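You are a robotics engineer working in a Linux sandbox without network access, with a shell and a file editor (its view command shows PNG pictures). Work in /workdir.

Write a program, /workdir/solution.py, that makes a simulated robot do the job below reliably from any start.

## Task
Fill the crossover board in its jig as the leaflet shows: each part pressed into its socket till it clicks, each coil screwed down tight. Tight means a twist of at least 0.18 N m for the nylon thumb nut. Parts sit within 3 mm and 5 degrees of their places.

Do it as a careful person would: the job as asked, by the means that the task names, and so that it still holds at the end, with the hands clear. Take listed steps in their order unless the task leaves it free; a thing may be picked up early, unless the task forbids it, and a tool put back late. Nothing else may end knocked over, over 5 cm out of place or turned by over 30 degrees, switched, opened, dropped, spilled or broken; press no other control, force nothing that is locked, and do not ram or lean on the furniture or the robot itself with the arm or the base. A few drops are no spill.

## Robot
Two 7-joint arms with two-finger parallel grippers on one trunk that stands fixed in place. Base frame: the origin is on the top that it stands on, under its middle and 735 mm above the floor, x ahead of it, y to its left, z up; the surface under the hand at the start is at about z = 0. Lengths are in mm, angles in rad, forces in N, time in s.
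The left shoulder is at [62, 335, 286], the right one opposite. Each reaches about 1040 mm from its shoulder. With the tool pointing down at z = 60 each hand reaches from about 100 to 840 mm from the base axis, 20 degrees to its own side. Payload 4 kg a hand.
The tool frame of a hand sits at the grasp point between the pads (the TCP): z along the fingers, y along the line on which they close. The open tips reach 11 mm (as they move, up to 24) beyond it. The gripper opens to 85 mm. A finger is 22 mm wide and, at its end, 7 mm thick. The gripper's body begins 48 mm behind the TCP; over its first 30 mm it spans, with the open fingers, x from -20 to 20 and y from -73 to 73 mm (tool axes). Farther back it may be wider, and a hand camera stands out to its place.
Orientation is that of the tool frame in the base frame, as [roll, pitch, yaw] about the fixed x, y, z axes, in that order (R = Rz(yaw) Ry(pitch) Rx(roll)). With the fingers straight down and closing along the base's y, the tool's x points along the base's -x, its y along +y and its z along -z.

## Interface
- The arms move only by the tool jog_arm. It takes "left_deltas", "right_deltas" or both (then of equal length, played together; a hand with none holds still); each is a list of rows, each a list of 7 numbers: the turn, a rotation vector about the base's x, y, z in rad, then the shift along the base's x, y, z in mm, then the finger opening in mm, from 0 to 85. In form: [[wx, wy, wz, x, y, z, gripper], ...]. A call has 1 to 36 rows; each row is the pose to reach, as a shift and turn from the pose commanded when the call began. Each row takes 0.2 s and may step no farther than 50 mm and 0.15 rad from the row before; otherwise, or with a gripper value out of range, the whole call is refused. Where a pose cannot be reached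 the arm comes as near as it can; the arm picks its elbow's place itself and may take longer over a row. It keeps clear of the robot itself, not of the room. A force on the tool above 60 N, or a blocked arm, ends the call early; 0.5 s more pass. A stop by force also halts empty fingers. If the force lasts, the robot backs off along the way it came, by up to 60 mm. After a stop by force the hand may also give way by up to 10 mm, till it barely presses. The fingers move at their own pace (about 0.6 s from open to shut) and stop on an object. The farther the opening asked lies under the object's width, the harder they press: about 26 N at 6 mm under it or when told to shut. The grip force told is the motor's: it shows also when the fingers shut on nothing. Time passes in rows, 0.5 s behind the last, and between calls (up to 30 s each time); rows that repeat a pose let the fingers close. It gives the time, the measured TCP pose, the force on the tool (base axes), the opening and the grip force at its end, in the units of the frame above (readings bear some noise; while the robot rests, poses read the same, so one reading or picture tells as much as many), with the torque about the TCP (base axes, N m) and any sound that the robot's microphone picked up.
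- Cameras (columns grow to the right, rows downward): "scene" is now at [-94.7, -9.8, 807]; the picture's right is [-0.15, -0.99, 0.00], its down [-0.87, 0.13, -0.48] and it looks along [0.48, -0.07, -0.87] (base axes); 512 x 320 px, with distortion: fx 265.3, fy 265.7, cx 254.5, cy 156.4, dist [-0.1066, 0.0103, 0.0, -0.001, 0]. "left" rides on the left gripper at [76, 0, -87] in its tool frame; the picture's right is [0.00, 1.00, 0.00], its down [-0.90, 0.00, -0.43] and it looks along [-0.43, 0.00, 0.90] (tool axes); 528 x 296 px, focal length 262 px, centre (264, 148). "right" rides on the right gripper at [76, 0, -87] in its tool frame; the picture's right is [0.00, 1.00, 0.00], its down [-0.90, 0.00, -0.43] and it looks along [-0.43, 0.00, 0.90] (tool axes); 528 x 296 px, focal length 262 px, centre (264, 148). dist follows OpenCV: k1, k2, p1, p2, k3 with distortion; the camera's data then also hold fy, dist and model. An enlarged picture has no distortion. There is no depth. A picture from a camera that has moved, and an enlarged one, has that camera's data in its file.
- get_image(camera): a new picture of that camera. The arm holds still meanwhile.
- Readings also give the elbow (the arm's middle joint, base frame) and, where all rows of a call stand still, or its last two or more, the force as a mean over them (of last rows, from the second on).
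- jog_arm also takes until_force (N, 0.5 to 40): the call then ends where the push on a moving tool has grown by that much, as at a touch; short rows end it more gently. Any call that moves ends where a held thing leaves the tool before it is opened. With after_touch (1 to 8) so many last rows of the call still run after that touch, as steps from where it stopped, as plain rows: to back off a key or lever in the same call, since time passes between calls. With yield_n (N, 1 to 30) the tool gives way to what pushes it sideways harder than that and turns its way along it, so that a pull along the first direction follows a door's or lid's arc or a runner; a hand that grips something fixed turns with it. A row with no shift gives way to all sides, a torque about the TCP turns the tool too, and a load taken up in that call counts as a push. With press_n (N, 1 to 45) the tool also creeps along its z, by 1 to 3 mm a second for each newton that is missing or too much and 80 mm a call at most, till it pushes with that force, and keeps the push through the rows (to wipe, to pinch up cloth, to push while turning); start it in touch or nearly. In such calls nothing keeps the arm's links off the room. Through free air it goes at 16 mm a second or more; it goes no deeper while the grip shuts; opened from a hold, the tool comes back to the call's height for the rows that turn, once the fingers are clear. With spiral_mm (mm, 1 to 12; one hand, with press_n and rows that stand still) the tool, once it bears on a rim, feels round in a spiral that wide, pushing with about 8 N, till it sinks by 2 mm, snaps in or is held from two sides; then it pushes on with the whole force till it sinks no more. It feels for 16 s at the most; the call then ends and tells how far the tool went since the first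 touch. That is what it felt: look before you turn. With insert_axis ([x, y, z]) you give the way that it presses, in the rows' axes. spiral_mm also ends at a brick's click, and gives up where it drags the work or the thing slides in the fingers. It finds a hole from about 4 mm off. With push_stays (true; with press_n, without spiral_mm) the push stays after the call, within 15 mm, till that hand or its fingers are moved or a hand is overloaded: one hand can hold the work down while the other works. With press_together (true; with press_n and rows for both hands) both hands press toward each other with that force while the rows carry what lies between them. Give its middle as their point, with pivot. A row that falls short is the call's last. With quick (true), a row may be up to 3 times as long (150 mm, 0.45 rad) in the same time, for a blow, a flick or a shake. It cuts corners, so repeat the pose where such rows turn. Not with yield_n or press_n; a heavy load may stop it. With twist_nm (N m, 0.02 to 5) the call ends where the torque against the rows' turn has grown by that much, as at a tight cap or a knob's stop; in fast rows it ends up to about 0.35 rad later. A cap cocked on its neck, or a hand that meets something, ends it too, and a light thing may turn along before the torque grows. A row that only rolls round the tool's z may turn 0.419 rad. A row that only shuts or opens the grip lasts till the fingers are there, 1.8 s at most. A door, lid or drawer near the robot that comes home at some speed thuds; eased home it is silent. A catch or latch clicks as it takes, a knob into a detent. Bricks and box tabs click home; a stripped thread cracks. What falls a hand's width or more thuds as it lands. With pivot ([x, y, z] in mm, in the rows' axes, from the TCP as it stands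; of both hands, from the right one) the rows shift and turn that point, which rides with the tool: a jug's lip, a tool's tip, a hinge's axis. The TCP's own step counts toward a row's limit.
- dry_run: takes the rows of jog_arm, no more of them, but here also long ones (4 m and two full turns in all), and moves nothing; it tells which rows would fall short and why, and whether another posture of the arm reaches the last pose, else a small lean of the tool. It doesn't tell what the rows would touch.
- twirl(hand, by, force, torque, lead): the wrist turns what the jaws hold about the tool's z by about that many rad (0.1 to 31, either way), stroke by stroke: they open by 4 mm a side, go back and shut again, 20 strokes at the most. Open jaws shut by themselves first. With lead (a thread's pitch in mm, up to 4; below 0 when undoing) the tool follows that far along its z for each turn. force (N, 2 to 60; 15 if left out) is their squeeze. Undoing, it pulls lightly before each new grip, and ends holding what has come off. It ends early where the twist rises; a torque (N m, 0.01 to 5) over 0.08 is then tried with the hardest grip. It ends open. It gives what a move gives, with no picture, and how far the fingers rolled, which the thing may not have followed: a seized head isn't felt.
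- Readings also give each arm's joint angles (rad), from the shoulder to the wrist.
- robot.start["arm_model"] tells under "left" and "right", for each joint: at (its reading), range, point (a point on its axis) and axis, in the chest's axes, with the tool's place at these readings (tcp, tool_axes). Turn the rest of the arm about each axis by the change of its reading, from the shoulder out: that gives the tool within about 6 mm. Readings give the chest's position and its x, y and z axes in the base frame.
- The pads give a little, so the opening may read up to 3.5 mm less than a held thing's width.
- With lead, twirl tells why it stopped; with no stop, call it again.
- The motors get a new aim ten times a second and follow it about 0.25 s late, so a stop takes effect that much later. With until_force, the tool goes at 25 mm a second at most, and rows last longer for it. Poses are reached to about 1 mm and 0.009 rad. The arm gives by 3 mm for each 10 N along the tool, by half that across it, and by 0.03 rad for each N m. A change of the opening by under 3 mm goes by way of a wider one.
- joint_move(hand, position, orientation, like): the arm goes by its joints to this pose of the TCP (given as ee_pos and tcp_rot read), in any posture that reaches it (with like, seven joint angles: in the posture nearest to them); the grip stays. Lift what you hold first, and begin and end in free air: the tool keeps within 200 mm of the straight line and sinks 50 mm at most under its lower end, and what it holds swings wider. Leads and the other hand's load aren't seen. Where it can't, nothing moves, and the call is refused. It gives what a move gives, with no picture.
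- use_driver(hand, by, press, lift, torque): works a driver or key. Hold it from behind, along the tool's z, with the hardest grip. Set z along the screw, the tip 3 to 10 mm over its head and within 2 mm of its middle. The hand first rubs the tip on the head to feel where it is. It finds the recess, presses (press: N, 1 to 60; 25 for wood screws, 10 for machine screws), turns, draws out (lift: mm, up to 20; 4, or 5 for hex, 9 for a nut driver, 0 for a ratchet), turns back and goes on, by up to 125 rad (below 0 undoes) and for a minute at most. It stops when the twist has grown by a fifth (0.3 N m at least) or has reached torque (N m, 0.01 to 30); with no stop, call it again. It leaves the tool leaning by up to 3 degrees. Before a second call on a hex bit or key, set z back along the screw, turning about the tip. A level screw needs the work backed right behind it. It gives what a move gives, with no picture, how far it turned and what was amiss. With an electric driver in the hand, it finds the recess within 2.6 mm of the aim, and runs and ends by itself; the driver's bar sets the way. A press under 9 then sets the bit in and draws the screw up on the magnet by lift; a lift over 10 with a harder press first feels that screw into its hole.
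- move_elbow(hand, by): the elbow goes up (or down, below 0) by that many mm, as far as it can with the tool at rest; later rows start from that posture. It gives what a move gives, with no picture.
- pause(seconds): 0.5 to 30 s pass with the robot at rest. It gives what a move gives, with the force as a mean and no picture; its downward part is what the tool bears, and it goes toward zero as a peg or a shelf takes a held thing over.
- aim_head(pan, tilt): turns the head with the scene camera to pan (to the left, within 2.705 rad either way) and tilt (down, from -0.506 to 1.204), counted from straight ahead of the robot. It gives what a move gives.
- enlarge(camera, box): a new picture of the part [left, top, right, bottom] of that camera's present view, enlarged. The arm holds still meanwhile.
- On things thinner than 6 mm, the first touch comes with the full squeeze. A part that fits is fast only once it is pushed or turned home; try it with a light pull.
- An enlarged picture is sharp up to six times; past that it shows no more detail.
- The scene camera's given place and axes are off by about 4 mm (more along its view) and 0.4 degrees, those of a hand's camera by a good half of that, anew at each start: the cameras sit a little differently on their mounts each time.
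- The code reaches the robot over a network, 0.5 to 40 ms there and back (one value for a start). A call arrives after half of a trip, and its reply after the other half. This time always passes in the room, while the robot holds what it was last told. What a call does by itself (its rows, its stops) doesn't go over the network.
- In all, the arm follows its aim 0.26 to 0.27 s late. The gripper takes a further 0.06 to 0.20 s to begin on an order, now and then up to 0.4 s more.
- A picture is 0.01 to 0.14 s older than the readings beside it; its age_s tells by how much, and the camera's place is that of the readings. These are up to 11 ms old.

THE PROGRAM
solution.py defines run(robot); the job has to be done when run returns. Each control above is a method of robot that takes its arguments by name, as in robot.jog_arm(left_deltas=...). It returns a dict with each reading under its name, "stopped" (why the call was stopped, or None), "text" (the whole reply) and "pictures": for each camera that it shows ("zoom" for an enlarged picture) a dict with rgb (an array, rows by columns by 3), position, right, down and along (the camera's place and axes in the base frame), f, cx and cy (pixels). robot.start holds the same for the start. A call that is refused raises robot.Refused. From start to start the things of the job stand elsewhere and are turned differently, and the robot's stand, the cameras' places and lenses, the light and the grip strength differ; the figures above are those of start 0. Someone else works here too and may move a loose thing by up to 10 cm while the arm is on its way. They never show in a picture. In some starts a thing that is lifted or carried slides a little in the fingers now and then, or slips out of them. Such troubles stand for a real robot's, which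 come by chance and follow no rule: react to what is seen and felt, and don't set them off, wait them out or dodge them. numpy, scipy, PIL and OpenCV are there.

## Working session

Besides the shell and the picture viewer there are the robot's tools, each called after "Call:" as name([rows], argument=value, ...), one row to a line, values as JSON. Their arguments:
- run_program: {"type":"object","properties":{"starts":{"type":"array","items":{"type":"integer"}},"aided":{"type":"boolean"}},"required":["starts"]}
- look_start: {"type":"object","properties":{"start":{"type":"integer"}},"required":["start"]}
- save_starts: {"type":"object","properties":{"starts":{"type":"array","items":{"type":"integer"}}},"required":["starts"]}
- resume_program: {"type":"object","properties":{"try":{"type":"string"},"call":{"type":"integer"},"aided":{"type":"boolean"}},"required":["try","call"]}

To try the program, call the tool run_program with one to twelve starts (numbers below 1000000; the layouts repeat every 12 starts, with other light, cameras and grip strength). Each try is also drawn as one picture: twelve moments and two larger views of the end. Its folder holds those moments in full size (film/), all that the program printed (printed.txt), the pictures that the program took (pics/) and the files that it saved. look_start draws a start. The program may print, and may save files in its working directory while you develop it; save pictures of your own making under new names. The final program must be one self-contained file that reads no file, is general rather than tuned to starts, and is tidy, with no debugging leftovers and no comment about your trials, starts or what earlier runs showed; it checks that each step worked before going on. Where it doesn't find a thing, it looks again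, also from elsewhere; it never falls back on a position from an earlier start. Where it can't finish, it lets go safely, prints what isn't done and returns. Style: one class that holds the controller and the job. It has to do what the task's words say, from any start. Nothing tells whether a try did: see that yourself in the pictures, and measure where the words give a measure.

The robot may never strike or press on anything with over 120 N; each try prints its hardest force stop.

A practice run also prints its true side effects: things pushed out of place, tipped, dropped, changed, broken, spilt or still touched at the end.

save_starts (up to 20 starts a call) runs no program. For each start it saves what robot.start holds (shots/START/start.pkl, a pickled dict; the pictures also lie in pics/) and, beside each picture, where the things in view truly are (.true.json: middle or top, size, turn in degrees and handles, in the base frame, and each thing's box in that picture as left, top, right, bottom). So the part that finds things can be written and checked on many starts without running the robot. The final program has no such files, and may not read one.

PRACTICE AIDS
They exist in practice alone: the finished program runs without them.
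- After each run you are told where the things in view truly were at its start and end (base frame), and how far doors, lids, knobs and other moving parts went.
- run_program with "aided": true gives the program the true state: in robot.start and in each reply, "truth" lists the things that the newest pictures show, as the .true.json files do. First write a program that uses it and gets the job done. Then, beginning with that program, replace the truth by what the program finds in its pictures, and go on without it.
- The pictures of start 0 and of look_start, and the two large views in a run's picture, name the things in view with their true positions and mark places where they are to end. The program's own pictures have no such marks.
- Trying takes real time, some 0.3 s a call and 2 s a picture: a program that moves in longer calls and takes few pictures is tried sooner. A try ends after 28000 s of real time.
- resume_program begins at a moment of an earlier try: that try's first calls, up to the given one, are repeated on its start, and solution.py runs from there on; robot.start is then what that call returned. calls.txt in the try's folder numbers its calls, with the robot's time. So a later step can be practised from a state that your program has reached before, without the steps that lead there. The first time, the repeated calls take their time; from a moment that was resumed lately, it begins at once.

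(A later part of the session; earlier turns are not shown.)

```bash
cd /workdir; cat src/00_head.py src/10_geometry.py src/15_arm.py
```

```text
"""Fill the crossover board: coils onto their studs, thumb nuts tight, then the plug-in parts.

The plug-in parts lie on their sides. One hand picks a part up, the other takes it over by its top
end, and presses it into its socket. Things are measured by fitting their edges in enlarged pictures
of the hand cameras, which are first calibrated on the rings of the sockets.

Lengths are in mm and poses are 4 x 4 matrices. A part's frame sits in the middle of its body, with
x along its row of pins and z from the pins to its top. The board's frame sits on top of its middle
socket, with x toward the studs.
"""
from functools import lru_cache
from itertools import product
from types import SimpleNamespace as Record

import cv2
import numpy as np
from scipy.optimize import least_squares, minimize
from scipy.spatial.transform import Rotation

HANDS = ("left", "right")
DEG = np.pi / 180
X, Y, Z = np.eye(3)


def kind_of_part(colour, size, pitch=0.0, bore=0.0, is_round=False, keyed=False):
    return Record(colour=colour, half=np.array(size) / 2, pitch=pitch, bore=bore, is_round=is_round, keyed=keyed)


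KINDS = {
    "large coil": kind_of_part("coil", (55, 55, 24), bore=7.4, is_round=True),
    "medium coil": kind_of_part("coil", (45, 45, 20), bore=7.4, is_round=True),
    "small coil": kind_of_part("coil", (35, 35, 17), bore=7.4, is_round=True),
    "thumb nut": kind_of_part("white", (23.6, 23.6, 14), bore=6.6, is_round=True),
    "resistor": kind_of_part("white", (30, 11, 16), pitch=21),
    "red capacitor": kind_of_part("red", (26, 11, 20), pitch=18),
    "yellow capacitor": kind_of_part("yellow", (32, 18, 28), pitch=24),
    "blue capacitor": kind_of_part("blue", (20, 20, 34), pitch=8, is_round=True),
    "fuse": kind_of_part("orange", (20, 9, 16), pitch=13),
    "grey terminal block": kind_of_part("grey", (21, 14, 17), pitch=10.5, keyed=True),
    "green terminal block": kind_of_part("green", (21, 14, 17), pitch=10.5, keyed=True),
}
PIN_LENGTH = 6.0
LIMB_RADIUS = 54.0

# The leaflet: each stud's coil and place, and in their order the parts with their sockets (x, y, turn).
# A terminal block has its wire holes on its +y face, which the turn brings to the board's front.
STUDS = (("large coil", 57, 88), ("medium coil", 57, 0), ("small coil", 57, -85))
SOCKETS = (
    ("resistor", 0, 76, 0), ("resistor", 0, 0, 0), ("resistor", 0, -38, 0),
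    ("red capacitor", -48, 66, 90), ("red capacitor", -48, -66, 90),
    ("yellow capacitor", 0, 38, 0), ("yellow capacitor", 0, -76, 0),
    ("blue capacitor", 0, 114, 0), ("blue capacitor", 0, -114, 0),
    ("fuse", -48, 22, 90),
    ("green terminal block", -48, 110, 90), ("grey terminal block", -48, -22, 90), ("grey terminal block", -48, -110, 90),
)
SOCKET_HEIGHT = 7.0
SOCKET_LEVEL = 20.8
STUD_EXCESS = 10.0

# The bodies that stand round the board, as corners over the middle of their footprint.
RACK = np.array(list(product((-55, 55), (-105, 105), (0, 12))), float)
CARTON = np.array(list(product((-80, 80), (-125, 125), (0, 80))), float)
LEAFLET = np.array([(x, y, z) for x, z in ((-96, 0), (96, 0), (61, 257)) for y in (-211, 211)], float)

# Ranges of hue and saturation, once the table has its usual tint.
TABLE_TINT = np.float32([0.95, 1.0, 1.05])
HUES = {"red": (340, 8, 0.5, 1), "orange": (8, 33, 0.62, 1), "yellow": (40, 68, 0.62, 1), "green": (95, 158, 0.35, 1),
        "teal": (162, 200, 0.4, 1), "blue": (202, 250, 0.55, 1), "wood": (12, 48, 0.2, 0.95)}


# ---------------------------------------------------------------- poses and solids

def unit(v):
    v = np.asarray(v, float)
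    return v / np.maximum(np.linalg.norm(v, axis=-1, keepdims=True), 1e-9)


def turn(axis, angle):
    """Rotation matrices about the coordinate axis 0, 1 or 2, for an angle or an array of angles."""
    c, s = np.cos(angle), np.sin(angle)
    i, j = (axis + 1) % 3, (axis + 2) % 3
    R = np.zeros(np.shape(angle) + (3, 3))
    R[..., axis, axis] = 1
    R[..., i, i], R[..., j, j], R[..., j, i], R[..., i, j] = c, c, s, -s
    return R


def spin(vector):
    return Rotation.from_rotvec(vector).as_matrix()


def spin_of(R):
    return Rotation.from_matrix(R).as_rotvec()


def axes(z, x):
    """The rotation with this z axis whose x axis is nearest to the given one."""
    z = unit(z)
    y = unit(np.cross(z, x))
    return np.stack([np.cross(y, z), y, z + 0 * y], -1)


def pose(p=(0, 0, 0), R=np.eye(3)):
    p, R = np.asarray(p, float), np.asarray(R, float)
    T = np.zeros(np.broadcast_shapes(p.shape[:-1], R.shape[:-2]) + (4, 4))
    T[..., :3, :3], T[..., :3, 3], T[..., 3, 3] = R, p, 1
    return T


def inverse(T):
    return np.linalg.inv(T)


def placed(T, points):
    """Points (n, 3) given in the frame or frames T, in the outer frame."""
    return np.asarray(points, float) @ np.swapaxes(T[..., :3, :3], -1, -2) + T[..., None, :3, 3]


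def shifted(T, by):
    return pose(T[..., :3, 3] + by, T[..., :3, :3])


def gap(A, B):
    """Distance and angle between two poses."""
    return np.linalg.norm(A[:3, 3] - B[:3, 3]), np.linalg.norm(spin_of(A[:3, :3] @ B[:3, :3].T))


def solid(T, half, is_round=False):
    """A box, or a cylinder about its z axis."""
    return Record(T=T, half=np.asarray(half, float), is_round=is_round)


def block(x, y, z, T=np.eye(4), is_round=False):
    """The solid between these limits in the frame T."""
    limits = np.sort([x, y, z], axis=1)
    return solid(T @ pose(limits.mean(1)), (limits[:, 1] - limits[:, 0]) / 2, is_round)


def moved(T, solids):
    return [solid(T @ s.T, s.half, s.is_round) for s in solids]


def distance_to(solids, points):
    """Signed distance from points (.., 3) to the nearest of the solids."""
    nearest = np.full(points.shape[:-1], np.inf)
    for s in solids:
        local = np.abs((points - s.T[:3, 3]) @ s.T[:3, :3])
        out = local - s.half
        if s.is_round:
            out[..., 0], out[..., 1] = np.hypot(local[..., 0], local[..., 1]) - s.half[0], -s.half[0]
        inside = np.minimum(np.maximum(np.maximum(out[..., 0], out[..., 1]), out[..., 2]), 0)
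        out = np.maximum(out, 0)
        nearest = np.minimum(nearest, np.sqrt(np.einsum("...i,...i", out, out)) + inside)
    return nearest


def skin(s, spacing):
    """Points on a solid's surface."""
    ticks = [np.linspace(-h, h, int(np.ceil(2 * h / spacing)) + 1) for h in s.half]
    grid = np.stack(np.meshgrid(*ticks), -1).reshape(-1, 3)
    grid = grid[np.isclose(np.abs(grid), s.half).any(1)]
    if s.is_round:
        grid[:, :2] = unit(grid[:, :2]) * np.abs(grid[:, :2]).max(1, keepdims=True)
    return placed(s.T, grid)


def hidden(solids, points, eye, swell=0.0):
    """Whether one of the solids stands between the eye and each point."""
    result = np.zeros(points.shape[:-1], bool)
    for s in solids:
        start = (points - s.T[:3, 3]) @ s.T[:3, :3]
        way = (eye - points) @ s.T[:3, :3] + 1e-9
        ends = (-(s.half + swell) - start) / way, (s.half + swell - start) / way
        enter, leave = np.minimum(*ends), np.maximum(*ends)
        if s.is_round:
            a, b = (way[..., :2] ** 2).sum(-1), (way * start)[..., :2].sum(-1)
            root = np.sqrt(np.maximum(b * b - a * ((start[..., :2] ** 2).sum(-1) - (s.half[0] + swell) ** 2), 0))
            enter[..., 0], leave[..., 0] = (-b - root) / a, (-b + root) / a
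        result |= np.maximum(enter.max(-1), 0) < np.minimum(leave.min(-1), 1)
    return result


def part_solids(name, T=np.eye(4)):
    """A part's body, and a slab round its pins."""
    kind = KINDS[name]
    solids = [solid(T, kind.half, kind.is_round)]
    if kind.pitch:
        w, foot = kind.pitch / 2 + 0.7, -kind.half[2]
        solids.append(block((-w, w), (-0.7, 0.7), (foot - PIN_LENGTH, foot), T))
    return solids


def tip_reach(opening):
    """How far the finger tips stand beyond the TCP."""
    return np.sqrt(57.5 ** 2 - (opening / 2 - 5.5) ** 2) - 33.3


def finger_solids(opening):
    tip, solids = tip_reach(opening), []
    for x, inner, outer, back, front in ((11, 0, 7, 37.5, 0), (7.5, 7, 13.2, 40, 6.5), (12, 0, 31, 57, 38)):
        solids += [block((-x, x), side * (opening / 2 + np.array([inner, outer])), (tip - back, tip - front))
                   for side in (1, -1)]
    return solids


def hand_solids(opening):
    """The gripper with its cameras and the wrist, in the tool frame."""
    span = max(66, opening / 2 + 31)
    return finger_solids(opening) + [
        block((-20, 20), (-span, span), (-100, min(-48, tip_reach(opening) - 57))),
        block((-20, 20), (opening / 2 - 6, span), (-60, tip_reach(opening) - 55)),
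        block((-20, 20), (6 - opening / 2, -span), (-60, tip_reach(opening) - 55)),
        block((-38, 38), (-38, 38), (-275, -100), is_round=True),
        block((-53, -30), (-17, 17), (-123, -82)),
        block((64, 100), (-14, 14), (-117, -81)),
        block((35, 70), (-6, 6), (-127, -103)),
        block((35, 80), (-46, 46), (-170, -131)),
    ]


@lru_cache(maxsize=None)
def hand_skin(opening):
    """Points on the fingers, and points on the rest of the hand."""
    solids = hand_solids(opening)
    return (np.vstack([skin(s, 5.5) for s in solids[:2]] + [skin(s, 8) for s in solids[2:4]]),
            np.vstack([skin(s, 14) for s in solids[4:6]] + [skin(s, 24) for s in solids[6:]]))



# ---------------------------------------------------------------- the arms

def arm_of(model, chest):
    """An arm's links and axes with all joints at zero."""
    P, A = np.vstack([model["point"], model["tcp"]]) + chest, unit(model["axis"])
    R = np.array(model["tool_axes"]).T
    for i, angle in enumerate(model["at"]):
        back = spin(-angle * A[i])
        P[i + 1:], A[i + 1:], R = (P[i + 1:] - P[i]) @ back.T + P[i], A[i + 1:] @ back.T, back @ R
    axis = np.abs(A).argmax(1)
    low, high = np.array(model["range"]).T
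    upper, fore, hand = np.diff(P[[1, 3, 5, 7], 2])
    return Record(axis=axis, sign=np.sign(A[np.arange(7), axis]), base=P[0], links=np.diff(P, axis=0), tool=np.round(R),
                  low=low, high=high, shoulder=np.r_[P[0, :2], P[1, 2]], upper=upper, fore=fore, hand=hand)


def forward(arm, q):
    """The places of the joints (.., 7, 3) and the tool's pose."""
    R, places = np.eye(3), [np.broadcast_to(arm.base, q.shape[:-1] + (3,))]
    for i in range(7):
        R = R @ turn(arm.axis[i], arm.sign[i] * q[..., i])
        places.append(places[-1] + R @ arm.links[i])
    return np.stack(places[:-1], -2), pose(places[-1], R @ arm.tool)


def ball_joint(R, side):
    return np.stack([np.arctan2(side * R[..., 1, 2], side * R[..., 0, 2]), side * np.arccos(np.clip(R[..., 2, 2], -1, 1)),
                     np.arctan2(side * R[..., 2, 1], -side * R[..., 2, 0])], -1)


def backward(arm, T, swivel, wrist_side):
    """Joint angles for tool poses, elbow swivels and wrist sides (broadcast), and their room to the limits."""
    wrist = T[..., :3, 3] - arm.hand * T[..., :3, 2]
    aim, a, b = wrist - arm.shoulder + np.zeros(np.shape(swivel * wrist_side) + (3,)), arm.upper, arm.fore
    for _ in range(3):
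        way = unit(aim)
        bend = np.arccos(np.clip(((aim * aim).sum(-1) - a * a - b * b) / (2 * a * b), -1, 1))
        up = unit(Z - way * way[..., 2:])
        out = up * np.cos(swivel)[..., None] + np.cross(way, up) * np.sin(swivel)[..., None]
        lift = np.arctan2(b * np.sin(bend), a + b * np.cos(bend))[..., None]
        z, y = way * np.cos(lift) + out * np.sin(lift), np.cross(out, way)
        upper = np.stack([np.cross(y, z), y, z], -1)
        rest = np.swapaxes(upper @ turn(1, bend), -1, -2) @ T[..., :3, :3] @ arm.tool.T
        q = np.concatenate([ball_joint(upper, 1), bend[..., None], ball_joint(rest, wrist_side)], -1) * arm.sign
        miss = wrist - forward(arm, q)[0][..., 5, :]
        aim = aim + miss
    room = np.minimum(q - arm.low, arm.high - q)
    room[..., 3] = np.minimum(3 * (arm.high[3] - q[..., 3]), q[..., 3] - 0.15)
    return q, np.where(np.linalg.norm(miss, axis=-1) < 4, room.min(-1), -1.0)


def posture(arm, T):
    """The best joint angles for tool poses, and their strain: 0 at ease, over 2 hardly to be held, infinite out of reach."""
    swivels, sides = np.array([-50, -25, 0, 25, 50] * 2) * DEG, np.repeat([1, -1], 5)
    q, room = backward(arm, T[..., None, :, :], swivels, sides)
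    strain = 6 * np.maximum(0.65 - room, 0) ** 2 + 3 * np.maximum(0.35 - np.abs(q[..., 5]), 0) + 0.7 * (sides < 0)
    strain = np.where(room > 0.1, strain, 6)
    rough = np.stack([np.r_[0, 0, 1, 2, 3], np.r_[1, 2, 3, 4, 4]])
    rough = np.hstack([rough, rough + 5])
    strain = np.where(room > 0.1, 0.7 * strain + 0.15 * strain[..., rough].sum(-2) + 0.8 * swivels ** 2, np.inf)
    best = strain.argmin(-1)[..., None]
    return np.take_along_axis(q, best[..., None], -2)[..., 0, :], np.take_along_axis(strain, best, -1)[..., 0]


def limb_points(places):
    """Points along the upper arm and the forearm."""
    share = np.linspace(0, 1, 7)[:, None]
    return np.concatenate([places[..., [a], :] * (1 - share) + places[..., [b], :] * share for a, b in ((1, 3), (3, 5))], -2)[..., 2:, :]


def rod(a, b, radius, excess=0.0):
    return solid(pose((a + b) / 2, axes(b - a, (0.6, 0.7, 0.4))), (radius, radius, np.linalg.norm(b - a) / 2 + excess), True)


def limb_solids(places):
    """The upper arm and the forearm."""
    return [rod(places[1], places[3], LIMB_RADIUS + 12, 45), rod(places[3], places[5], LIMB_RADIUS, 45)]


def trunk_solids(arms):
    """What stands still of the robot: the head's pole with its foot and plate, and the arms' bases."""
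    return [rod(0 * Z, 42 * Z, 51), block((-110, 60), (-27, 27), (55, 92)), rod(np.r_[-6, 0, 80], np.r_[-140, 0, 650], 22)] + [
        s for arm in arms for s in (rod(arm.base * [1, 1, 0], arm.base, 49), rod(arm.base, arm.shoulder, 57, 30))]
```

```bash
cd /workdir; cat src/20_fit.py src/25_colour.py
```

```text
# ---------------------------------------------------------------- fitting shapes to pictures

EDGE, TUBE, PIN, MARK = range(4)


def project(view, points):
    local = (points - view.T[:3, 3]) @ view.T[:3, :3]
    return view.centre + view.f * local[..., :2] / np.maximum(local[..., 2:], 1)


def on_level(view, pixels, z):
    """Where the rays through these pixels meet the height z."""
    flat = (np.asarray(pixels, float) - view.centre) / view.f
    ray = np.concatenate([flat, np.ones_like(flat[..., :1])], -1) @ view.T[:3, :3].T
    return view.T[:3, 3] + ray * (z - view.T[2, 3]) / np.minimum(ray[..., 2:], -1e-3)


def in_picture(view, pixels, border=2):
    return ((pixels >= border) & (pixels < np.array(view.rgb.shape[1::-1]) - 1 - border)).all(-1)


def sample(image, pixels):
    """The image's values at a two-dimensional array of pixels."""
    return cv2.remap(image, pixels.astype(np.float32), None, cv2.INTER_LINEAR, borderMode=cv2.BORDER_REPLICATE)


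@lru_cache(maxsize=None)
def edges_of(name):
    """Points along a part's edges: place, direction, the two faces' normals, rounding and sort."""
    kind, rows = KINDS[name], []
    half, bevel = kind.half, 0.3 if kind.bore else 0.8

    def along(length):
        return np.linspace(1.5 - length, length - 1.5, max(4, int(length * 0.7)))

    if kind.is_round:
        for angle, end in product(np.arange(36) * 10 * DEG, (1, -1)):
            out, way = turn(2, angle) @ X, turn(2, angle) @ Y
            rows.append((out * (half[0] - bevel) + end * Z * (half[2] - bevel), way, out, end * Z, bevel, EDGE))
            if kind.bore and round(angle / DEG) % 20 == 0:
                rows.append((out * kind.bore / 2 + end * Z * half[2], way, end * Z, end * Z, 0, MARK))
        if kind.colour != "coil":
            rows += [(z * Z, side * Z, 0 * Z, 0 * Z, half[0], TUBE) for z in along(half[2]) for side in (1, -1)]
    else:
        for i, a, b in product(range(3), (1, -1), (1, -1)):
            way, n1, n2 = np.roll(np.eye(3), -i, 0) * [[1], [a], [b]]
            rows += [((n1 + n2) * (half - bevel) + way * t, way, n1, n2, bevel, EDGE) for t in along(half[i])]
    if kind.pitch:
        rows += [(side * kind.pitch / 2 * X - (half[2] + d) * Z, Z, 0 * Z, 0 * Z, 0, PIN)
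                 for side in (1, -1) for d in np.linspace(1.2, 5.2, 6)]
    if kind.keyed:
        for x, (out, way), side, t in product((5.4, -5.4), ((X, Z), (Z, X)), (3, -3), (1.4, -1.4)):
            rows.append((np.array([x, half[1], -0.5]) + side * out + t * way, way, Y, Y, 0, MARK))
    point, way, n1, n2, radius, sort = map(np.array, zip(*rows))
    return Record(point=point, way=way, n1=n1, n2=n2, radius=radius, sort=sort)


def outline(name, T, view, blinds=()):
    """A part's edges at one or many poses: places, pixels, outward normals in the picture and weights."""
    e, kind = edges_of(name), KINDS[name]
    R = T[..., :3, :3]
    eye = (view.T[:3, 3] - T[..., None, :3, 3]) @ R
    sight = unit(eye - e.point)
    facing = (sight * e.n1).sum(-1), (sight * e.n2).sum(-1)
    front, back = np.maximum(*facing), np.minimum(*facing)
    out = unit(np.cross(e.way, sight))
    out *= np.where((out * (e.n1 + e.n2)).sum(-1) < 0, -1, 1)[..., None]
    crease = (back > 0) & (e.sort == EDGE)
    local = e.point + e.radius[:, None] * np.where(crease[..., None], unit(e.n1 + e.n2), out)
    weight = np.where(crease, 0.4 * np.clip(back * 8, 0, 1), front > 0)
    weight = np.where(e.sort == MARK, np.clip(front * 4 - 0.8, 0, 1), weight)
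    steep = np.abs((sight * e.way).sum(-1)) > 0.95
    weight = np.where((e.sort == TUBE) | (e.sort == PIN), ~steep, weight)
    pins = e.sort == PIN
    weight[..., pins] *= ~hidden(part_solids(name)[:1], local[..., pins, :], eye, 0.6)
    points = placed(T, local) if T.ndim == 2 else local @ np.swapaxes(R, -1, -2) + T[:, None, :3, 3]
    pixels = project(view, points)
    way = project(view, points + e.way @ np.swapaxes(R, -1, -2)) - pixels
    normal = unit(way[..., ::-1] * [1, -1])
    outward = project(view, points + out @ np.swapaxes(R, -1, -2)) - pixels
    normal *= np.where((normal * outward).sum(-1) < 0, -1, 1)[..., None]
    weight *= in_picture(view, pixels) & ~hidden(blinds, points, view.T[:3, 3], 0.7)
    rim = ((e.sort == EDGE) & ~crease) | (e.sort == TUBE)
    return Record(points=points, pixels=pixels, normal=normal, weight=weight, rim=rim, pins=pins, kind=kind)


def edge_tensor(view):
    """The colour gradient's structure tensor, in units of the picture's faint edges."""
    if view.tensor is None:
        image = cv2.GaussianBlur(np.sqrt(view.rgb.astype(np.float32) + 6), (0, 0), 0.9)
        gx, gy = cv2.Sobel(image, cv2.CV_32F, 1, 0) / 8, cv2.Sobel(image, cv2.CV_32F, 0, 1) / 8
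        tensor = np.dstack([(gx * gx).sum(-1), (gx * gy).sum(-1), (gy * gy).sum(-1)])
        grain = np.sqrt(np.median(tensor[..., 0] + tensor[..., 2]))
        view.tensor = tensor / max(0.16, 3 * grain) ** 2
    return view.tensor


def edge_strength(tensor, normal):
    """How strong an edge with this normal is."""
    c, s = normal[..., 0], normal[..., 1]
    across = tensor[..., 0] * c * c + 2 * tensor[..., 1] * c * s + tensor[..., 2] * s * s
    along = tensor[..., 0] + tensor[..., 2] - across
    return np.maximum(np.sqrt(np.maximum(across, 0)) - 0.8 * np.sqrt(np.maximum(along, 0)), 0)


def pixels_per_mm(view, point):
    return view.f / max((point - view.T[:3, 3]) @ view.T[:3, 2], 1)


def rough_fits(name, views, poses, shifts, slack, count):
    """The best of these poses, each at the best of the shifts, by edges within the slack and by colour."""
    centre, total = poses[:, :3, 3].mean(0), 0
    bins = turn(2, np.arange(12) * 15 * DEG)[:, :2, 0]
    for view in views:
        scale = pixels_per_mm(view, centre)
        size = 2 * int(slack * scale) + 1
        strength = [edge_strength(edge_tensor(view), normal).astype(np.float32) for normal in bins]
        maps = [cv2.blur(cv2.dilate(s / (s + 1), np.ones((size, size))), (size, size)) - 0.4 for s in strength]
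        colour = colour_map(view, KINDS[name].colour)
        maps = np.pad(np.array(maps + [0.5 * (colour - 0.5)], np.float32), ((0, 0), (1, 1), (1, 1)))
        _, height, width = maps.shape
        move = np.rint(project(view, centre + shifts) - project(view, centre)).astype(np.int32)
        scores = []
        for some in np.array_split(poses, 1 + len(poses) * len(shifts) // 12000):
            o = outline(name, some, view, view.blinds if len(poses) < 200 else ())
            order = np.argsort(-o.weight, 1, kind="stable")[:, :(o.weight > 0).sum(1).max():1 + (len(poses) > 500)]
            pixels, normal = (np.take_along_axis(a, order[..., None], 1) for a in (o.pixels, o.normal))
            weight, rim = (np.take_along_axis(a, order, 1) for a in (o.weight, o.rim))
            layer = np.rint(np.arctan2(normal[..., 1], normal[..., 0]) / (15 * DEG)).astype(np.int32) % 12
            score = 0
            for at, layers, weights in ((pixels, layer, weight),
                                        ((pixels - normal * (slack + 1) * scale)[:, ::2], 12, (weight * rim)[:, ::2] * 2)):
                at = np.rint(at).astype(np.int32) + 1
                u = np.clip(at[..., 0, None] + move[:, 0], 0, width - 1)
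                v = np.clip(at[..., 1, None] + move[:, 1], 0, height - 1)
                found = maps.ravel()[(np.asarray(layers)[..., None] * height + v) * width + u]
                score = score + (weights[:, None].astype(np.float32) @ found)[:, 0]
            scores.append(score)
        total = total + np.vstack(scores)
    best, fits = total.argmax(1), []
    for k in np.argsort(-total.max(1)):
        T = shifted(poses[k], shifts[best[k]])
        if all(gap(T, other)[0] > 2 * slack or gap(T, other)[1] > 14 * DEG for other in fits):
            fits.append(T)
        if len(fits) == count:
            break
    return fits


def fine_fit(name, views, T, prior, reaches=(2.5, 2, 1.5, 1.2, 0.9, 0.6, 0.5, 0.4)):
    """Pull a pose onto the edges in the views. The prior is a pose and a 6 x 6 stiffness (shift, turn)."""
    home, stiffness = prior
    for reach in reaches:
        A = stiffness + np.diag([0.1] * 3 + [10] * 3)
        b = stiffness @ np.r_[home[:3, 3] - T[:3, 3], spin_of(home[:3, :3] @ T[:3, :3].T)]
        for view in views:
            o, scale = outline(name, T, view, view.blinds), pixels_per_mm(view, T[:3, 3])
            use = o.weight > 0
            if use.sum() < 4:
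                continue
            span = np.where(o.pins[use], max(reach, 1.5), max(reach, 1.5 / scale))[:, None]
            steps = span * np.linspace(-1, 1, 41)
            normal = o.normal[use, None]
            strength = edge_strength(sample(edge_tensor(view), o.pixels[use, None] + normal * steps[..., None] * scale), normal)
            peaks = (strength[:, 1:-1] >= strength[:, :-2]) & (strength[:, 1:-1] > strength[:, 2:])
            merit = peaks * np.sqrt(strength[:, 1:-1]) * (1 - 0.7 * (steps / span)[:, 1:-1] ** 2)
            k, rows = merit.argmax(1) + 1, np.arange(len(steps))
            blurred = np.minimum(strength, 3)
            offset = np.where(o.pins[use], (blurred * steps).sum(1) / (blurred.sum(1) + 1e-6), steps[rows, k])
            found = np.where(o.pins[use], strength.max(1), strength[rows, k] * (merit.max(1) > 0))
            weight = o.weight[use] * found / (found + 1) / (1 + (offset / (0.5 * span[:, 0])) ** 2) / 0.3 ** 2
            points = o.points[use]
            way = np.stack([((project(view, points + d) - o.pixels[use]) * normal[:, 0]).sum(-1) for d in np.eye(3)], -1)
            J = np.hstack([way, np.cross(points - T[:3, 3], way)]) / scale
            A, b = A + J.T @ (J * weight[:, None]), b + J.T @ (weight * offset)
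        step = np.linalg.solve(A, b)
        T = pose(T[:3, 3] + step[:3], spin(step[3:]) @ T[:3, :3])
    return T


def judge(name, views, T):
    """How well a pose explains the views: a score to compare poses, and shares that edges and colour bear out."""
    score, rims, colours, pins = 0, [], [], []
    for view in views:
        o, scale = outline(name, T, view, view.blinds), pixels_per_mm(view, T[:3, 3])
        normal = o.normal[:, None]
        steps = np.where(o.pins, 0.9, 0.3)[:, None, None] * np.linspace(-1, 1, 7)[:, None] * scale
        strength = edge_strength(sample(edge_tensor(view), o.pixels[:, None] + normal * steps), normal).max(1)
        strength = strength / (strength + 1)
        colour = sample(colour_map(view, o.kind.colour), o.pixels[:, None] + normal * scale * np.array([[-1.2], [1.5]]))
        score += o.weight @ (strength - 0.35 + 0.4 * o.rim * (colour[:, 0] - colour[:, 1] - 0.3))
        seen = o.weight > 0
        rims += list(strength[seen & o.rim])
        colours += list(colour[seen & o.rim, 0])
        pins += list(strength[seen & o.pins])
    share = [np.sum(v) / max(len(v), least) for v, least in ((rims, 10), (colours, 10), (pins, 1))]
    return Record(T=T, score=score, edges=share[0], colour=share[1], pins=share[2], pins_seen=len(pins))


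def stiffness_of(R, shift, angle):
    """Stiffness for a prior with these spreads (mm, degrees) along and about the axes R."""
    K = np.zeros((6, 6))
    K[:3, :3] = R / np.square(shift) @ R.T
    K[3:, 3:] = R / np.square(np.multiply(angle, DEG)) @ R.T
    return K



# ---------------------------------------------------------------- finding things by their colours

def new_view(rgb, f, centre, T, blinds=()):
    return Record(rgb=rgb, f=f, centre=np.array(centre, float), T=T, blinds=list(blinds), tensor=None, colours=None)


def plan_view(views, x, y, level, scale=1.0):
    """Views taken from one place, joined and redrawn as if the camera looked straight down."""
    eye = views[0].T[:3, 3]
    plan = new_view(None, scale * (eye[2] - level), scale * np.array([y[1] - eye[1], x[1] - eye[0]]),
                    pose(eye, axes(-Z, -Y)), views[0].blinds)
    points = on_level(plan, np.stack(np.meshgrid(*(np.arange(int(scale * np.ptp(r))) for r in (y, x))), -1), level)
    points = points.astype(np.float32)
    rgb, depth = np.zeros(points.shape, np.float32), np.zeros(points.shape[:2], np.float32)
    for view in views:
        pixels = project(view, points)
        inside = np.minimum(pixels, np.array(view.rgb.shape[1::-1]) - 1 - pixels).min(-1)
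        shrink = pixels_per_mm(view, points.mean((0, 1))) / scale
        tile = sample(cv2.GaussianBlur(view.rgb, (0, 0), max(0.1, 0.4 * (shrink - 1))), pixels).astype(np.float32) + 1
        shared = (inside > 2) & (depth > 2)
        if shared.sum() > 500:
            tile *= np.median(rgb[shared] / tile[shared], axis=0)
        rgb[inside > depth] = tile[inside > depth]
        depth = np.maximum(depth, inside)
    plan.rgb, plan.seen = np.clip(rgb, 0, 255).astype(np.uint8), depth > 1
    plan.rgb[~plan.seen] = np.median(plan.rgb[plan.seen], axis=0) if plan.seen.any() else 100
    return plan


def silhouette(view, solids):
    """The pixels that these solids cover."""
    mask = np.zeros(view.rgb.shape[:2], np.uint8)
    for s in solids:
        points = skin(s, s.half[0] / 2 if s.is_round else 2 * s.half.max())
        points = points[(points - view.T[:3, 3]) @ view.T[:3, 2] > 10]
        if len(points) > 2:
            pixels = np.clip(project(view, points), -20000, 20000)
            cv2.fillConvexPoly(mask, cv2.convexHull(np.rint(pixels).astype(np.int32)), 1)
    return mask > 0


def colour_map(view, colour):
    """Where a picture has a colour, from 0 to 1. White, grey and black are told against the table."""
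    if view.colours is None:
        rgb = cv2.GaussianBlur(view.rgb.astype(np.float32) / 255, (0, 0), 0.7) + 0.004
        hue, saturation, value = cv2.split(cv2.cvtColor(rgb, cv2.COLOR_RGB2HSV))
        plain = (saturation < 0.35) & (value > 0.05) & ~silhouette(view, view.blinds)
        table = np.median(rgb[plain], axis=0) if plain.mean() > 0.05 else np.full(3, 0.4, np.float32)
        hue, saturation, value = cv2.split(cv2.cvtColor(rgb * (table.mean() / table * TABLE_TINT) ** 0.8, cv2.COLOR_RGB2HSV))
        step = max(1, round(4 * view.f / abs(view.T[2, 3])))
        coarse = np.where(plain, np.maximum(value, 0.5 * table.max()), table.max())[::step, ::step]
        ground = cv2.medianBlur(np.clip(coarse * 255, 1, 255).astype(np.uint8), 29) / np.float32(255)
        light = value / cv2.resize(ground, value.shape[::-1])
        maps = {name: ((hue - low) % 360 < (high - low) % 360) & (least < saturation) & (saturation <= most) & (light > 0.22)
                for name, (low, high, least, most) in HUES.items()}
        maps["white"] = (saturation < 0.25) & (value > np.minimum(1.5 * value / light, 0.95))
        maps["black"] = (saturation * light < 0.25) * np.clip(3 - 5 * light, 0, 1)
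        maps["table"] = (saturation < 0.3) & (light > 0.35) & (light < 1.25)
        maps["coil"] = np.maximum(maps["black"], maps["orange"])
        maps["grey"] = (saturation < 0.25) * np.clip(3 * light - 2.2, 0, 1)
        view.colours = {name: (255 * np.float32(m)).astype(np.uint8) for name, m in maps.items()}
        view.light = light.astype(np.float16)
    return view.colours[colour] / np.float32(255)


def peaks_of(image, least, apart):
    """The pixels of an image's local maxima, the highest first."""
    rows, columns = np.nonzero((image >= cv2.dilate(image, np.ones((5, 5)))) & (image > least))
    found = []
    for k in np.argsort(-image[rows, columns]):
        if all(np.hypot(columns[k] - u, rows[k] - v) > apart for u, v in found):
            found.append((columns[k], rows[k]))
    return found


def enclosure(plan, free, near, far):
    """From how many sides sharp edges, between two distances away, face each pixel."""
    tensor, total = cv2.resize(edge_tensor(plan), None, fx=0.5, fy=0.5, interpolation=cv2.INTER_AREA), 0
    free = cv2.resize(cv2.erode(free.astype(np.uint8), np.ones((5, 5))), tensor.shape[1::-1])
    offsets = 2 * np.stack(np.meshgrid(*[np.arange(-(far // 2) - 1, far // 2 + 2)] * 2), -1)
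    for normal in turn(2, np.arange(6) * 30 * DEG)[:, :2, 0].astype(np.float32):
        edges = cv2.GaussianBlur(np.clip(edge_strength(tensor, normal) - 0.25, 0, 1), (0, 0), 0.7)
        edges = np.where(free, edges, 0.45).astype(np.float32)
        for way in (normal, -normal):
            out, across = offsets @ way, offsets @ [way[1], -way[0]]
            ray = ((near <= out) & (out <= far) & (np.abs(across) < 3)).astype(np.uint8)
            total = total + cv2.dilate(edges, ray, borderType=cv2.BORDER_REPLICATE)
    return cv2.resize(cv2.GaussianBlur(total / 12, (0, 0), 1), plan.rgb.shape[1::-1])


def spots_in(plan, covered):
    """Spots of a part's size in a plan view at one pixel to the mm: colour, place and strength."""
    free, spots = plan.seen & ~covered, []
    taken = np.zeros(free.shape, np.uint8)
    small, large = enclosure(plan, free, 4, 19), enclosure(plan, free, 14, 36)
    for colour in ("black", "yellow", "blue", "red", "green", "orange", "white", "grey"):
        mask, coil = colour_map(plan, colour) * free * (taken == 0), colour == "black"
        strength = cv2.GaussianBlur(mask, (0, 0), 11 if coil else 5) * (large if coil else small)
        if colour == "grey":
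            others = cv2.GaussianBlur(np.maximum(taken, colour_map(plan, "wood")), (0, 0), 7)
            strength = small * np.clip(2 * cv2.GaussianBlur(mask, (0, 0), 4), 0, 1) * np.clip(1.1 - 2.2 * others, 0, 1)
        lone = cv2.blur(mask, (91, 91)) < (1 if colour == "grey" else 0.75 if coil else 0.3)
        for u, v in peaks_of(strength * lone, 0.55 if colour == "grey" else 0.4 if coil else 0.3, 34 if coil else 21):
            spots.append(Record(colour=colour, place=on_level(plan, (u, v), 20 if coil else 10), strength=float(strength[v, u])))
            own = colour_map(plan, "coil") + colour_map(plan, "wood") if coil else colour_map(plan, colour)
            own = cv2.dilate(cv2.morphologyEx((own > 0.5).astype(np.uint8), cv2.MORPH_CLOSE, np.ones((9, 9))), np.ones((5, 5)))
            taken |= cv2.circle(np.zeros_like(taken), (int(u), int(v)), 42 if coil else 24, 1, -1) & own
    return spots


def patches_of(plan, mask, least):
    """The connected patches of a mask that have at least so many pixels, the largest first."""
    mask = cv2.morphologyEx(mask.astype(np.uint8), cv2.MORPH_CLOSE, np.ones((7, 7)))
    count, labels, stats, _ = cv2.connectedComponentsWithStats(cv2.morphologyEx(mask, cv2.MORPH_OPEN, np.ones((9, 9))))
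    return [labels == k for k in 1 + np.argsort(-stats[1:, cv2.CC_STAT_AREA]) if stats[k, cv2.CC_STAT_AREA] >= least]


def fit_silhouette(plan, corners, evidence, place, angles):
    """The pose on the table at which a convex body with these corners covers the most evidence."""
    sums = np.pad(np.cumsum(evidence, axis=1), ((0, 0), (1, 0))).astype(np.float32)
    rows = np.arange(len(sums), dtype=float)

    def standing(v):
        return pose((v[0], v[1], place[2]), turn(2, v[2] / 150))

    def lack(v):
        hull = cv2.convexHull(project(plan, placed(standing(v), corners)).astype(np.float32))[:, 0]
        a, b = hull, np.roll(hull, 1, axis=0)
        share = (rows[:, None] - a[:, 1]) / (b[:, 1] - a[:, 1] + 1e-6)
        cross = np.where((share >= 0) & (share <= 1), a[:, 0] + share * (b[:, 0] - a[:, 0]), np.nan)
        hit = np.isfinite(cross).any(1)
        if not hit.any():
            return 0.0
        ends = np.stack([np.nanmin(cross[hit], 1), np.nanmax(cross[hit], 1)], 1) + 0.5
        return -float(np.diff(sample(sums, np.stack([ends, rows[hit, None] + 0 * ends], -1))).sum())

    starts = [np.array([place[0], place[1], 150 * angle]) for angle in angles]
    fits = [minimize(lack, v, method="Nelder-Mead", options=dict(initial_simplex=v + 20 * np.eye(4, 3), xatol=0.3, fatol=5))
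            for v in starts]
    return standing(min(fits, key=lambda fit: fit.fun).x)


def patch_place(plan, patch, level):
    """The middle of a patch, and the direction across its longer side."""
    middle, size, angle = cv2.minAreaRect(np.argwhere(patch)[:, ::-1].astype(np.float32))
    angle = -(angle + 90 * (size[0] < size[1])) * DEG
    return on_level(plan, middle, level), (angle + np.pi / 2) % np.pi - np.pi / 2
```

```bash
cd /workdir; cat src/27_scene.py; cat off.py sv.py t6.py
```

```text
# ---------------------------------------------------------------- the board and what stands round it

def board_solids(T):
    """The board with its sockets and studs, and the cleats of its jig."""
    floor, face = -SOCKET_LEVEL, -SOCKET_HEIGHT
    solids = [block((-74, 94), (-139, 139), (floor, face), T)]
    for (outer, inward), side in product(((-87, 1), (107, -1)), (1, -1)):
        solids += [block((outer, outer + 40 * inward), (139 * side, 152 * side), (floor, floor + 9), T),
                   block((outer, outer + 13 * inward), (112 * side, 152 * side), (floor, floor + 9), T)]
    for name, x, y, angle in SOCKETS:
        length, width = KINDS[name].pitch / 2 + 4.5, KINDS[name].half[1].clip(4, 6)
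        solids.append(block((-length, length), (-width, width), (face, 0), T @ pose((x, y, 0), turn(2, angle * DEG))))
    for name, x, y in STUDS:
        solids.append(block((x - 3, x + 3), (y - 3, y + 3), (face, face + 2 * KINDS[name].half[2] + STUD_EXCESS), T, True))
    return solids


def body_solid(corners, T):
    return block(*np.stack([corners.min(0), corners.max(0)], 1), T)


def leaflet_solids(T):
    """The two leaves of the tent that the leaflet forms."""
    front, back, ridge = LEAFLET[::2]
    return [solid(T @ pose((foot + ridge) * [0.5, 0, 0.5], axes(ridge - foot, X)), (3, -foot[1], np.linalg.norm(ridge - foot) / 2))
            for foot in (front, back)]


def find_board(plan):
    """The board's rough pose, or None."""
    teal = colour_map(plan, "teal")
    for patch in patches_of(plan, teal > 0.5, 25000):
        middle, angle = patch_place(plan, patch, SOCKET_LEVEL - SOCKET_HEIGHT)
        corners = np.array(list(product((-70, 90), (-135, 135), [-SOCKET_HEIGHT])), float)
        return fit_silhouette(plan, corners, 2 * np.float32(patch) - 1, middle + [-10, 0, SOCKET_HEIGHT], [angle])
    return None


def find_leaflet(plan, covered, floor):
    """The leaflet's pose, or None: it is the large bright patch beyond the board."""
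    value = plan.rgb.min(-1)
    free = plan.seen & ~covered
    bright = (value > np.sqrt(np.prod(np.percentile(value[free], (55, 98))))) & free
    bright = cv2.morphologyEx(bright.astype(np.uint8), cv2.MORPH_OPEN, np.ones((3, 3)))
    for patch in patches_of(plan, cv2.morphologyEx(bright, cv2.MORPH_CLOSE, np.ones((13, 13))), 25000):
        rows, columns = np.nonzero(patch)
        if rows.min() < 10:
            filled = cv2.fillConvexPoly(np.zeros(patch.shape, np.float32), cv2.convexHull(np.c_[columns, rows]), 1)
            low = rows > rows.max() - 50
            foot = on_level(plan, (np.mean(np.percentile(columns[low], (1, 99))), rows.max()), floor)
            return fit_silhouette(plan, LEAFLET, (2 * filled - 1) * free, foot + [96, 0, 0], [-0.1, 0.1])
    return None


def find_wooden(plan, covered, floor):
    """The poses of the racks and of the cartons."""
    free = plan.seen & ~covered
    wood = cv2.morphologyEx(colour_map(plan, "wood") * free, cv2.MORPH_CLOSE, np.ones((9, 9)))
    depth = cv2.distanceTransform(np.pad(wood > 0.5, 1).astype(np.uint8), cv2.DIST_L2, 3)[1:-1, 1:-1]
    evidence = (wood - (1 - wood) * (0.3 + 0.7 * colour_map(plan, "table"))) * free
    racks, cartons, taken = [], [], np.zeros(free.shape, bool)
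    for u, v in peaks_of(cv2.GaussianBlur(depth, (0, 0), 9), 30, 130):
        corners, found = (CARTON, cartons) if depth[v, u] > 66 else (RACK, racks)
        if taken[v, u]:
            continue
        middle = on_level(plan, (u, v), floor + 0.7 * corners[:, 2].max()) * [1, 1, 0] + floor * Z
        T = fit_silhouette(plan, corners, evidence, middle, [-0.5, 0, 0.5])
        inside = silhouette(plan, [body_solid(corners, T)])
        ring = (cv2.dilate(inside.astype(np.uint8), np.ones((31, 31))) > 0) & ~inside & free
        shown = (inside & free).sum() > 0.55 * np.ptp(corners, axis=0)[:2].prod()
        if shown and wood[inside & free].mean() > 0.75 and wood[ring].mean() < 0.5:
            found.append(T)
            taken |= inside
    return racks, cartons


def ring_places():
    return np.vstack([placed(pose((x, y, 0), turn(2, angle * DEG)), np.outer((-0.5, 0.5), KINDS[name].pitch * X))
                      for name, x, y, angle in SOCKETS])


def find_rings(view, board):
    """The pixels of the sockets' gold rings, near where the board's rough pose puts them; nan if not seen."""
    rings, scale, corner = ring_places(), 4, np.array([-90, -160])
    grid = np.stack(np.meshgrid(*(c + np.arange(n * scale) / scale for c, n in zip(corner, (140, 320))), [0]), -1)
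    points = placed(board, grid.reshape(-1, 3)).reshape(grid.shape[:2] + (3,))
    gold = cv2.remap(view.rgb @ np.float32([0.5, 0.5, -0.7]), project(view, points).astype(np.float32), None, cv2.INTER_CUBIC)
    radius = np.hypot(*np.meshgrid(*[np.arange(-13, 14) / scale] * 2))
    match = cv2.matchTemplate(gold, np.float32(np.exp(-((radius - 1.9) / 0.7) ** 2)), cv2.TM_CCOEFF_NORMED)
    match = np.pad(match, 13)
    loose, reach, best = cv2.dilate(np.maximum(match, 0) ** 2, np.ones((7, 7))), 22 * scale, (0, None)
    for angle in np.arange(-3, 3.1, 0.5) * DEG:
        at = np.rint(((rings @ turn(2, angle).T)[:, :2] - corner) * scale).astype(int)
        total = sum(loose[v - reach:v + reach, u - reach:u + reach] for u, v in at)
        _, score, _, shift = cv2.minMaxLoc(cv2.blur(total, (5, 5)))
        best = max(best, (score, at + shift - reach), key=lambda pair: pair[0])
    pixels = np.full((len(rings), 2), np.nan)
    for k, (u, v) in enumerate(best[1] if best[0] > 4 else ()):
        _, score, _, (i, j) = cv2.minMaxLoc(match[v - 7:v + 8, u - 7:u + 8])
        if score > 0.6 and 0 < min(i, j) and max(i, j) < 14:
            u, v = u + i - 7, v + j - 7
            fine = [(a - c) / (2 * (a + c - 2 * b)) for a, b, c in (match[v, u - 1:u + 2], match[v - 1:v + 2, u])]
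            pixels[k] = project(view, placed(board, [np.r_[corner + np.add((u, v), fine) / scale, 0]]))[0]
    pixels[hidden(view.blinds, placed(board, rings), view.T[:3, 3], 4)] = np.nan
    return pixels


def nudged(T, v):
    """A pose shifted by v[:3] and turned by v[3:] thousandths of a rad, in its own frame."""
    return T @ pose(v[:3], spin(v[3:] / 1000))


def calibrate(sightings, board):
    """The board's pose and how each camera is off its given place, from sightings (camera, view, ring pixels)."""
    cameras, rings = sorted({camera for camera, _, _ in sightings}), ring_places()
    board = pose(np.r_[board[:2, 3], SOCKET_LEVEL], board[:3, :3])
    spread = np.vstack([[30, 30, 0.4, 1, 1, 50]] + [[3, 3, 3, 5, 5, 5]] * len(cameras) + [[0.12] * 3 + [0.5] * 3] * len(sightings))

    def misses(x):
        x, result = x.reshape(-1, 6), [x / spread.ravel()]
        points = placed(nudged(board, x[0]), rings)
        for (camera, view, pixels), jitter in zip(sightings, x[1 + len(cameras):]):
            T = nudged(nudged(view.T, x[1 + cameras.index(camera)]), jitter)
            result.append(np.nan_to_num(project(Record(T=T, f=view.f, centre=view.centre), points) - pixels).ravel() / 0.08)
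        return np.concatenate(result)

    x = np.zeros(spread.size)
    for loss in ("linear", "soft_l1"):
        x = least_squares(misses, x, loss=loss, f_scale=2, x_scale=spread.ravel(), ftol=1e-4).x
    x = x.reshape(-1, 6)
    return nudged(board, x[0]), {camera: nudged(np.eye(4), v) for camera, v in zip(cameras, x[1:])}
import pickle,glob,time,json
for f in sorted(glob.glob('/workdir/src/*.py')): exec(compile(open(f).read(),f,'exec'))
np.set_printoptions(precision=2,suppress=True,linewidth=200)
def draw(name,T,v,im=None,col=(0,255,0)):
    im=v.rgb[:,:,::-1].copy() if im is None else im; o=outline(name,T,v,v.blinds)
    for p,w in zip(o.pixels,o.weight):
        if w>0: cv2.circle(im,(int(round(p[0]*8)),int(round(p[1]*8))),10,col if w>.5 else (0,200,255),-1,cv2.LINE_AA,3)
    return im
def tile(ims,cols,scale=1,out='/workdir/my/a.png'):
    h,w=ims[0].shape[:2]; ims=[cv2.resize(i,(int(w*scale),int(h*scale)),interpolation=cv2.INTER_AREA) for i in ims]
    while len(ims)%cols: ims.append(ims[0]*0)
    cv2.imwrite(out,np.vstack([np.hstack(ims[i:i+cols]) for i in range(0,len(ims),cols)]))
def label(im,t): cv2.putText(im,t,(3,16),0,.55,(0,0,0),3); cv2.putText(im,t,(3,16),0,.55,(0,255,255),1); return im
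def big(name,T,v,size=440,mm=26):
    c=project(v,T[:3,3]); s=size/(2*mm*pixels_per_mm(v,T[:3,3])); M=np.array([[s,0,size/2-s*c[0]],[0,s,size/2-s*c[1]]])
    w=Record(**vars(v)); w.rgb=cv2.warpAffine(v.rgb,M,(size,size),flags=cv2.INTER_CUBIC); w.f=v.f*s; w.centre=v.centre*s+M[:,2]
    return draw(name,T,w)
exec(open('off.py').read())
def load(n):
    L=pickle.load(open(f'runs/010_start{n}/log.pkl','rb')); tr=[]
    for e in L:
        t=e['truth']; t=t['things'] if isinstance(t,dict) else t
        for x in t or []:
            if not any(y['name']==x['name'] and np.linalg.norm(np.subtract(y['centre'],x['centre']))<6 for y in tr): tr.append(x)
    return {e['name']:e for e in L},tr
def vw(e):
    c=e['pic']; U,_,V=np.linalg.svd(np.array([c['right'],c['down'],c['along']]).T)
    return Record(rgb=c['rgb'],f=c['f'],centre=np.array([c['cx'],c['cy']]),T=pose(c['position'],U@V),tensor=None,colours={},blinds=[])
def mosaic(views,z=8,s=1.0,x=(760,-160),y=(620,-860)):
    xs=np.arange(x[0],x[1],-1/s); ys=np.arange(y[0],y[1],-1/s); P=np.stack([*np.meshgrid(xs,ys,indexing='ij'),np.full((len(xs),len(ys)),z)],-1)
    out=np.zeros(P.shape,np.uint8); best=np.zeros(P.shape[:2])
    for v in views:
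        px=project(v,P); h,w=v.rgb.shape[:2]; m=np.minimum(np.minimum(px[...,0],w-1-px[...,0]),np.minimum(px[...,1],h-1-px[...,1]))
        k=m>best; out[k]=sample(v.rgb,px)[k]; best=np.maximum(best,m)
    return out
exec(open('sv.py').read())
import sys
NM={'coil':'black','blue':'blue','resistor':'white','nut':'white','yellow':'yellow','green':'green','red':'red','fuse':'orange','grey':'grey'}
st=pickle.load(open('shots/0/start.pkl','rb')); A={h:arm_of(st['arm_model'][h],st['chest position']) for h in HANDS}
ims=[]
for n in range(12,24):
    E,tr=load(n); t=time.time(); p=plan_view([vw(E[k]) for k in sorted([k for k in E if k[0]=='t'],key=lambda k:abs(int(k[1])-1)+abs(int(k[2])-1))],(-120,780),(-820,480),10)
    body=trunk_solids(A.values())
    for h in HANDS:
        P,T=forward(A[h],np.array(E['scene']['state'][h+'_joint angles'])); body+=limb_solids(P)+moved(T,hand_solids(85))
    p.blinds=body; cov=silhouette(p,body)
    B=find_board(p); cov|=silhouette(p,board_solids(B)); Lf=find_leaflet(p,cov,0); cov|=silhouette(p,leaflet_solids(Lf))
    R,C=find_wooden(p,cov,0); cov|=silhouette(p,[body_solid(CARTON,c) for c in C])
    cov=cv2.dilate(cov.astype('u1'),np.ones((5,5)))>0
    S=spots_in(p,cov); S=[s for s in S if abs(s.place[1]-B[1,3])<600]
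    miss=[]
    for x in tr:
        c=[NM[k] for k in x['name'].split() if k in NM][0]; d=[np.linalg.norm(s.place[:2]-x['centre'][:2]) for s in S]; k=np.argmin(d)
        if d[k]>16 or (S[k].colour!=c and (c,S[k].colour)!=('grey','white')): miss+=[] if cov[tuple(project(p,np.array(x['centre'])).astype(int)[::-1])] else [(c,x['centre'][:2],S[k].colour,round(d[k]))]
    print(n,round(time.time()-t,1),len(R),len(C),len(S),miss[:4])
    im=p.rgb[:,:,::-1].copy()
    for s in (body,board_solids(B),leaflet_solids(Lf),[body_solid(CARTON,c) for c in C],[body_solid(RACK,c) for c in R]):
        cv2.drawContours(im,cv2.findContours(silhouette(p,s).astype('u1'),0,1)[0],-1,(0,0,255),2)
    for s in S:
        u,v=project(p,s.place).astype(int); cv2.circle(im,(u,v),22,(0,255,0),2); cv2.putText(im,f'{s.colour[:3] if s.colour!='grey' else 'G'}{s.strength*10:.0f}',(u+18,v-10),0,.9,(0,255,255),2)
    ims.append(im)
tile(ims[:6],3,.47); tile(ims[6:],3,.47,'my/b.png')
```

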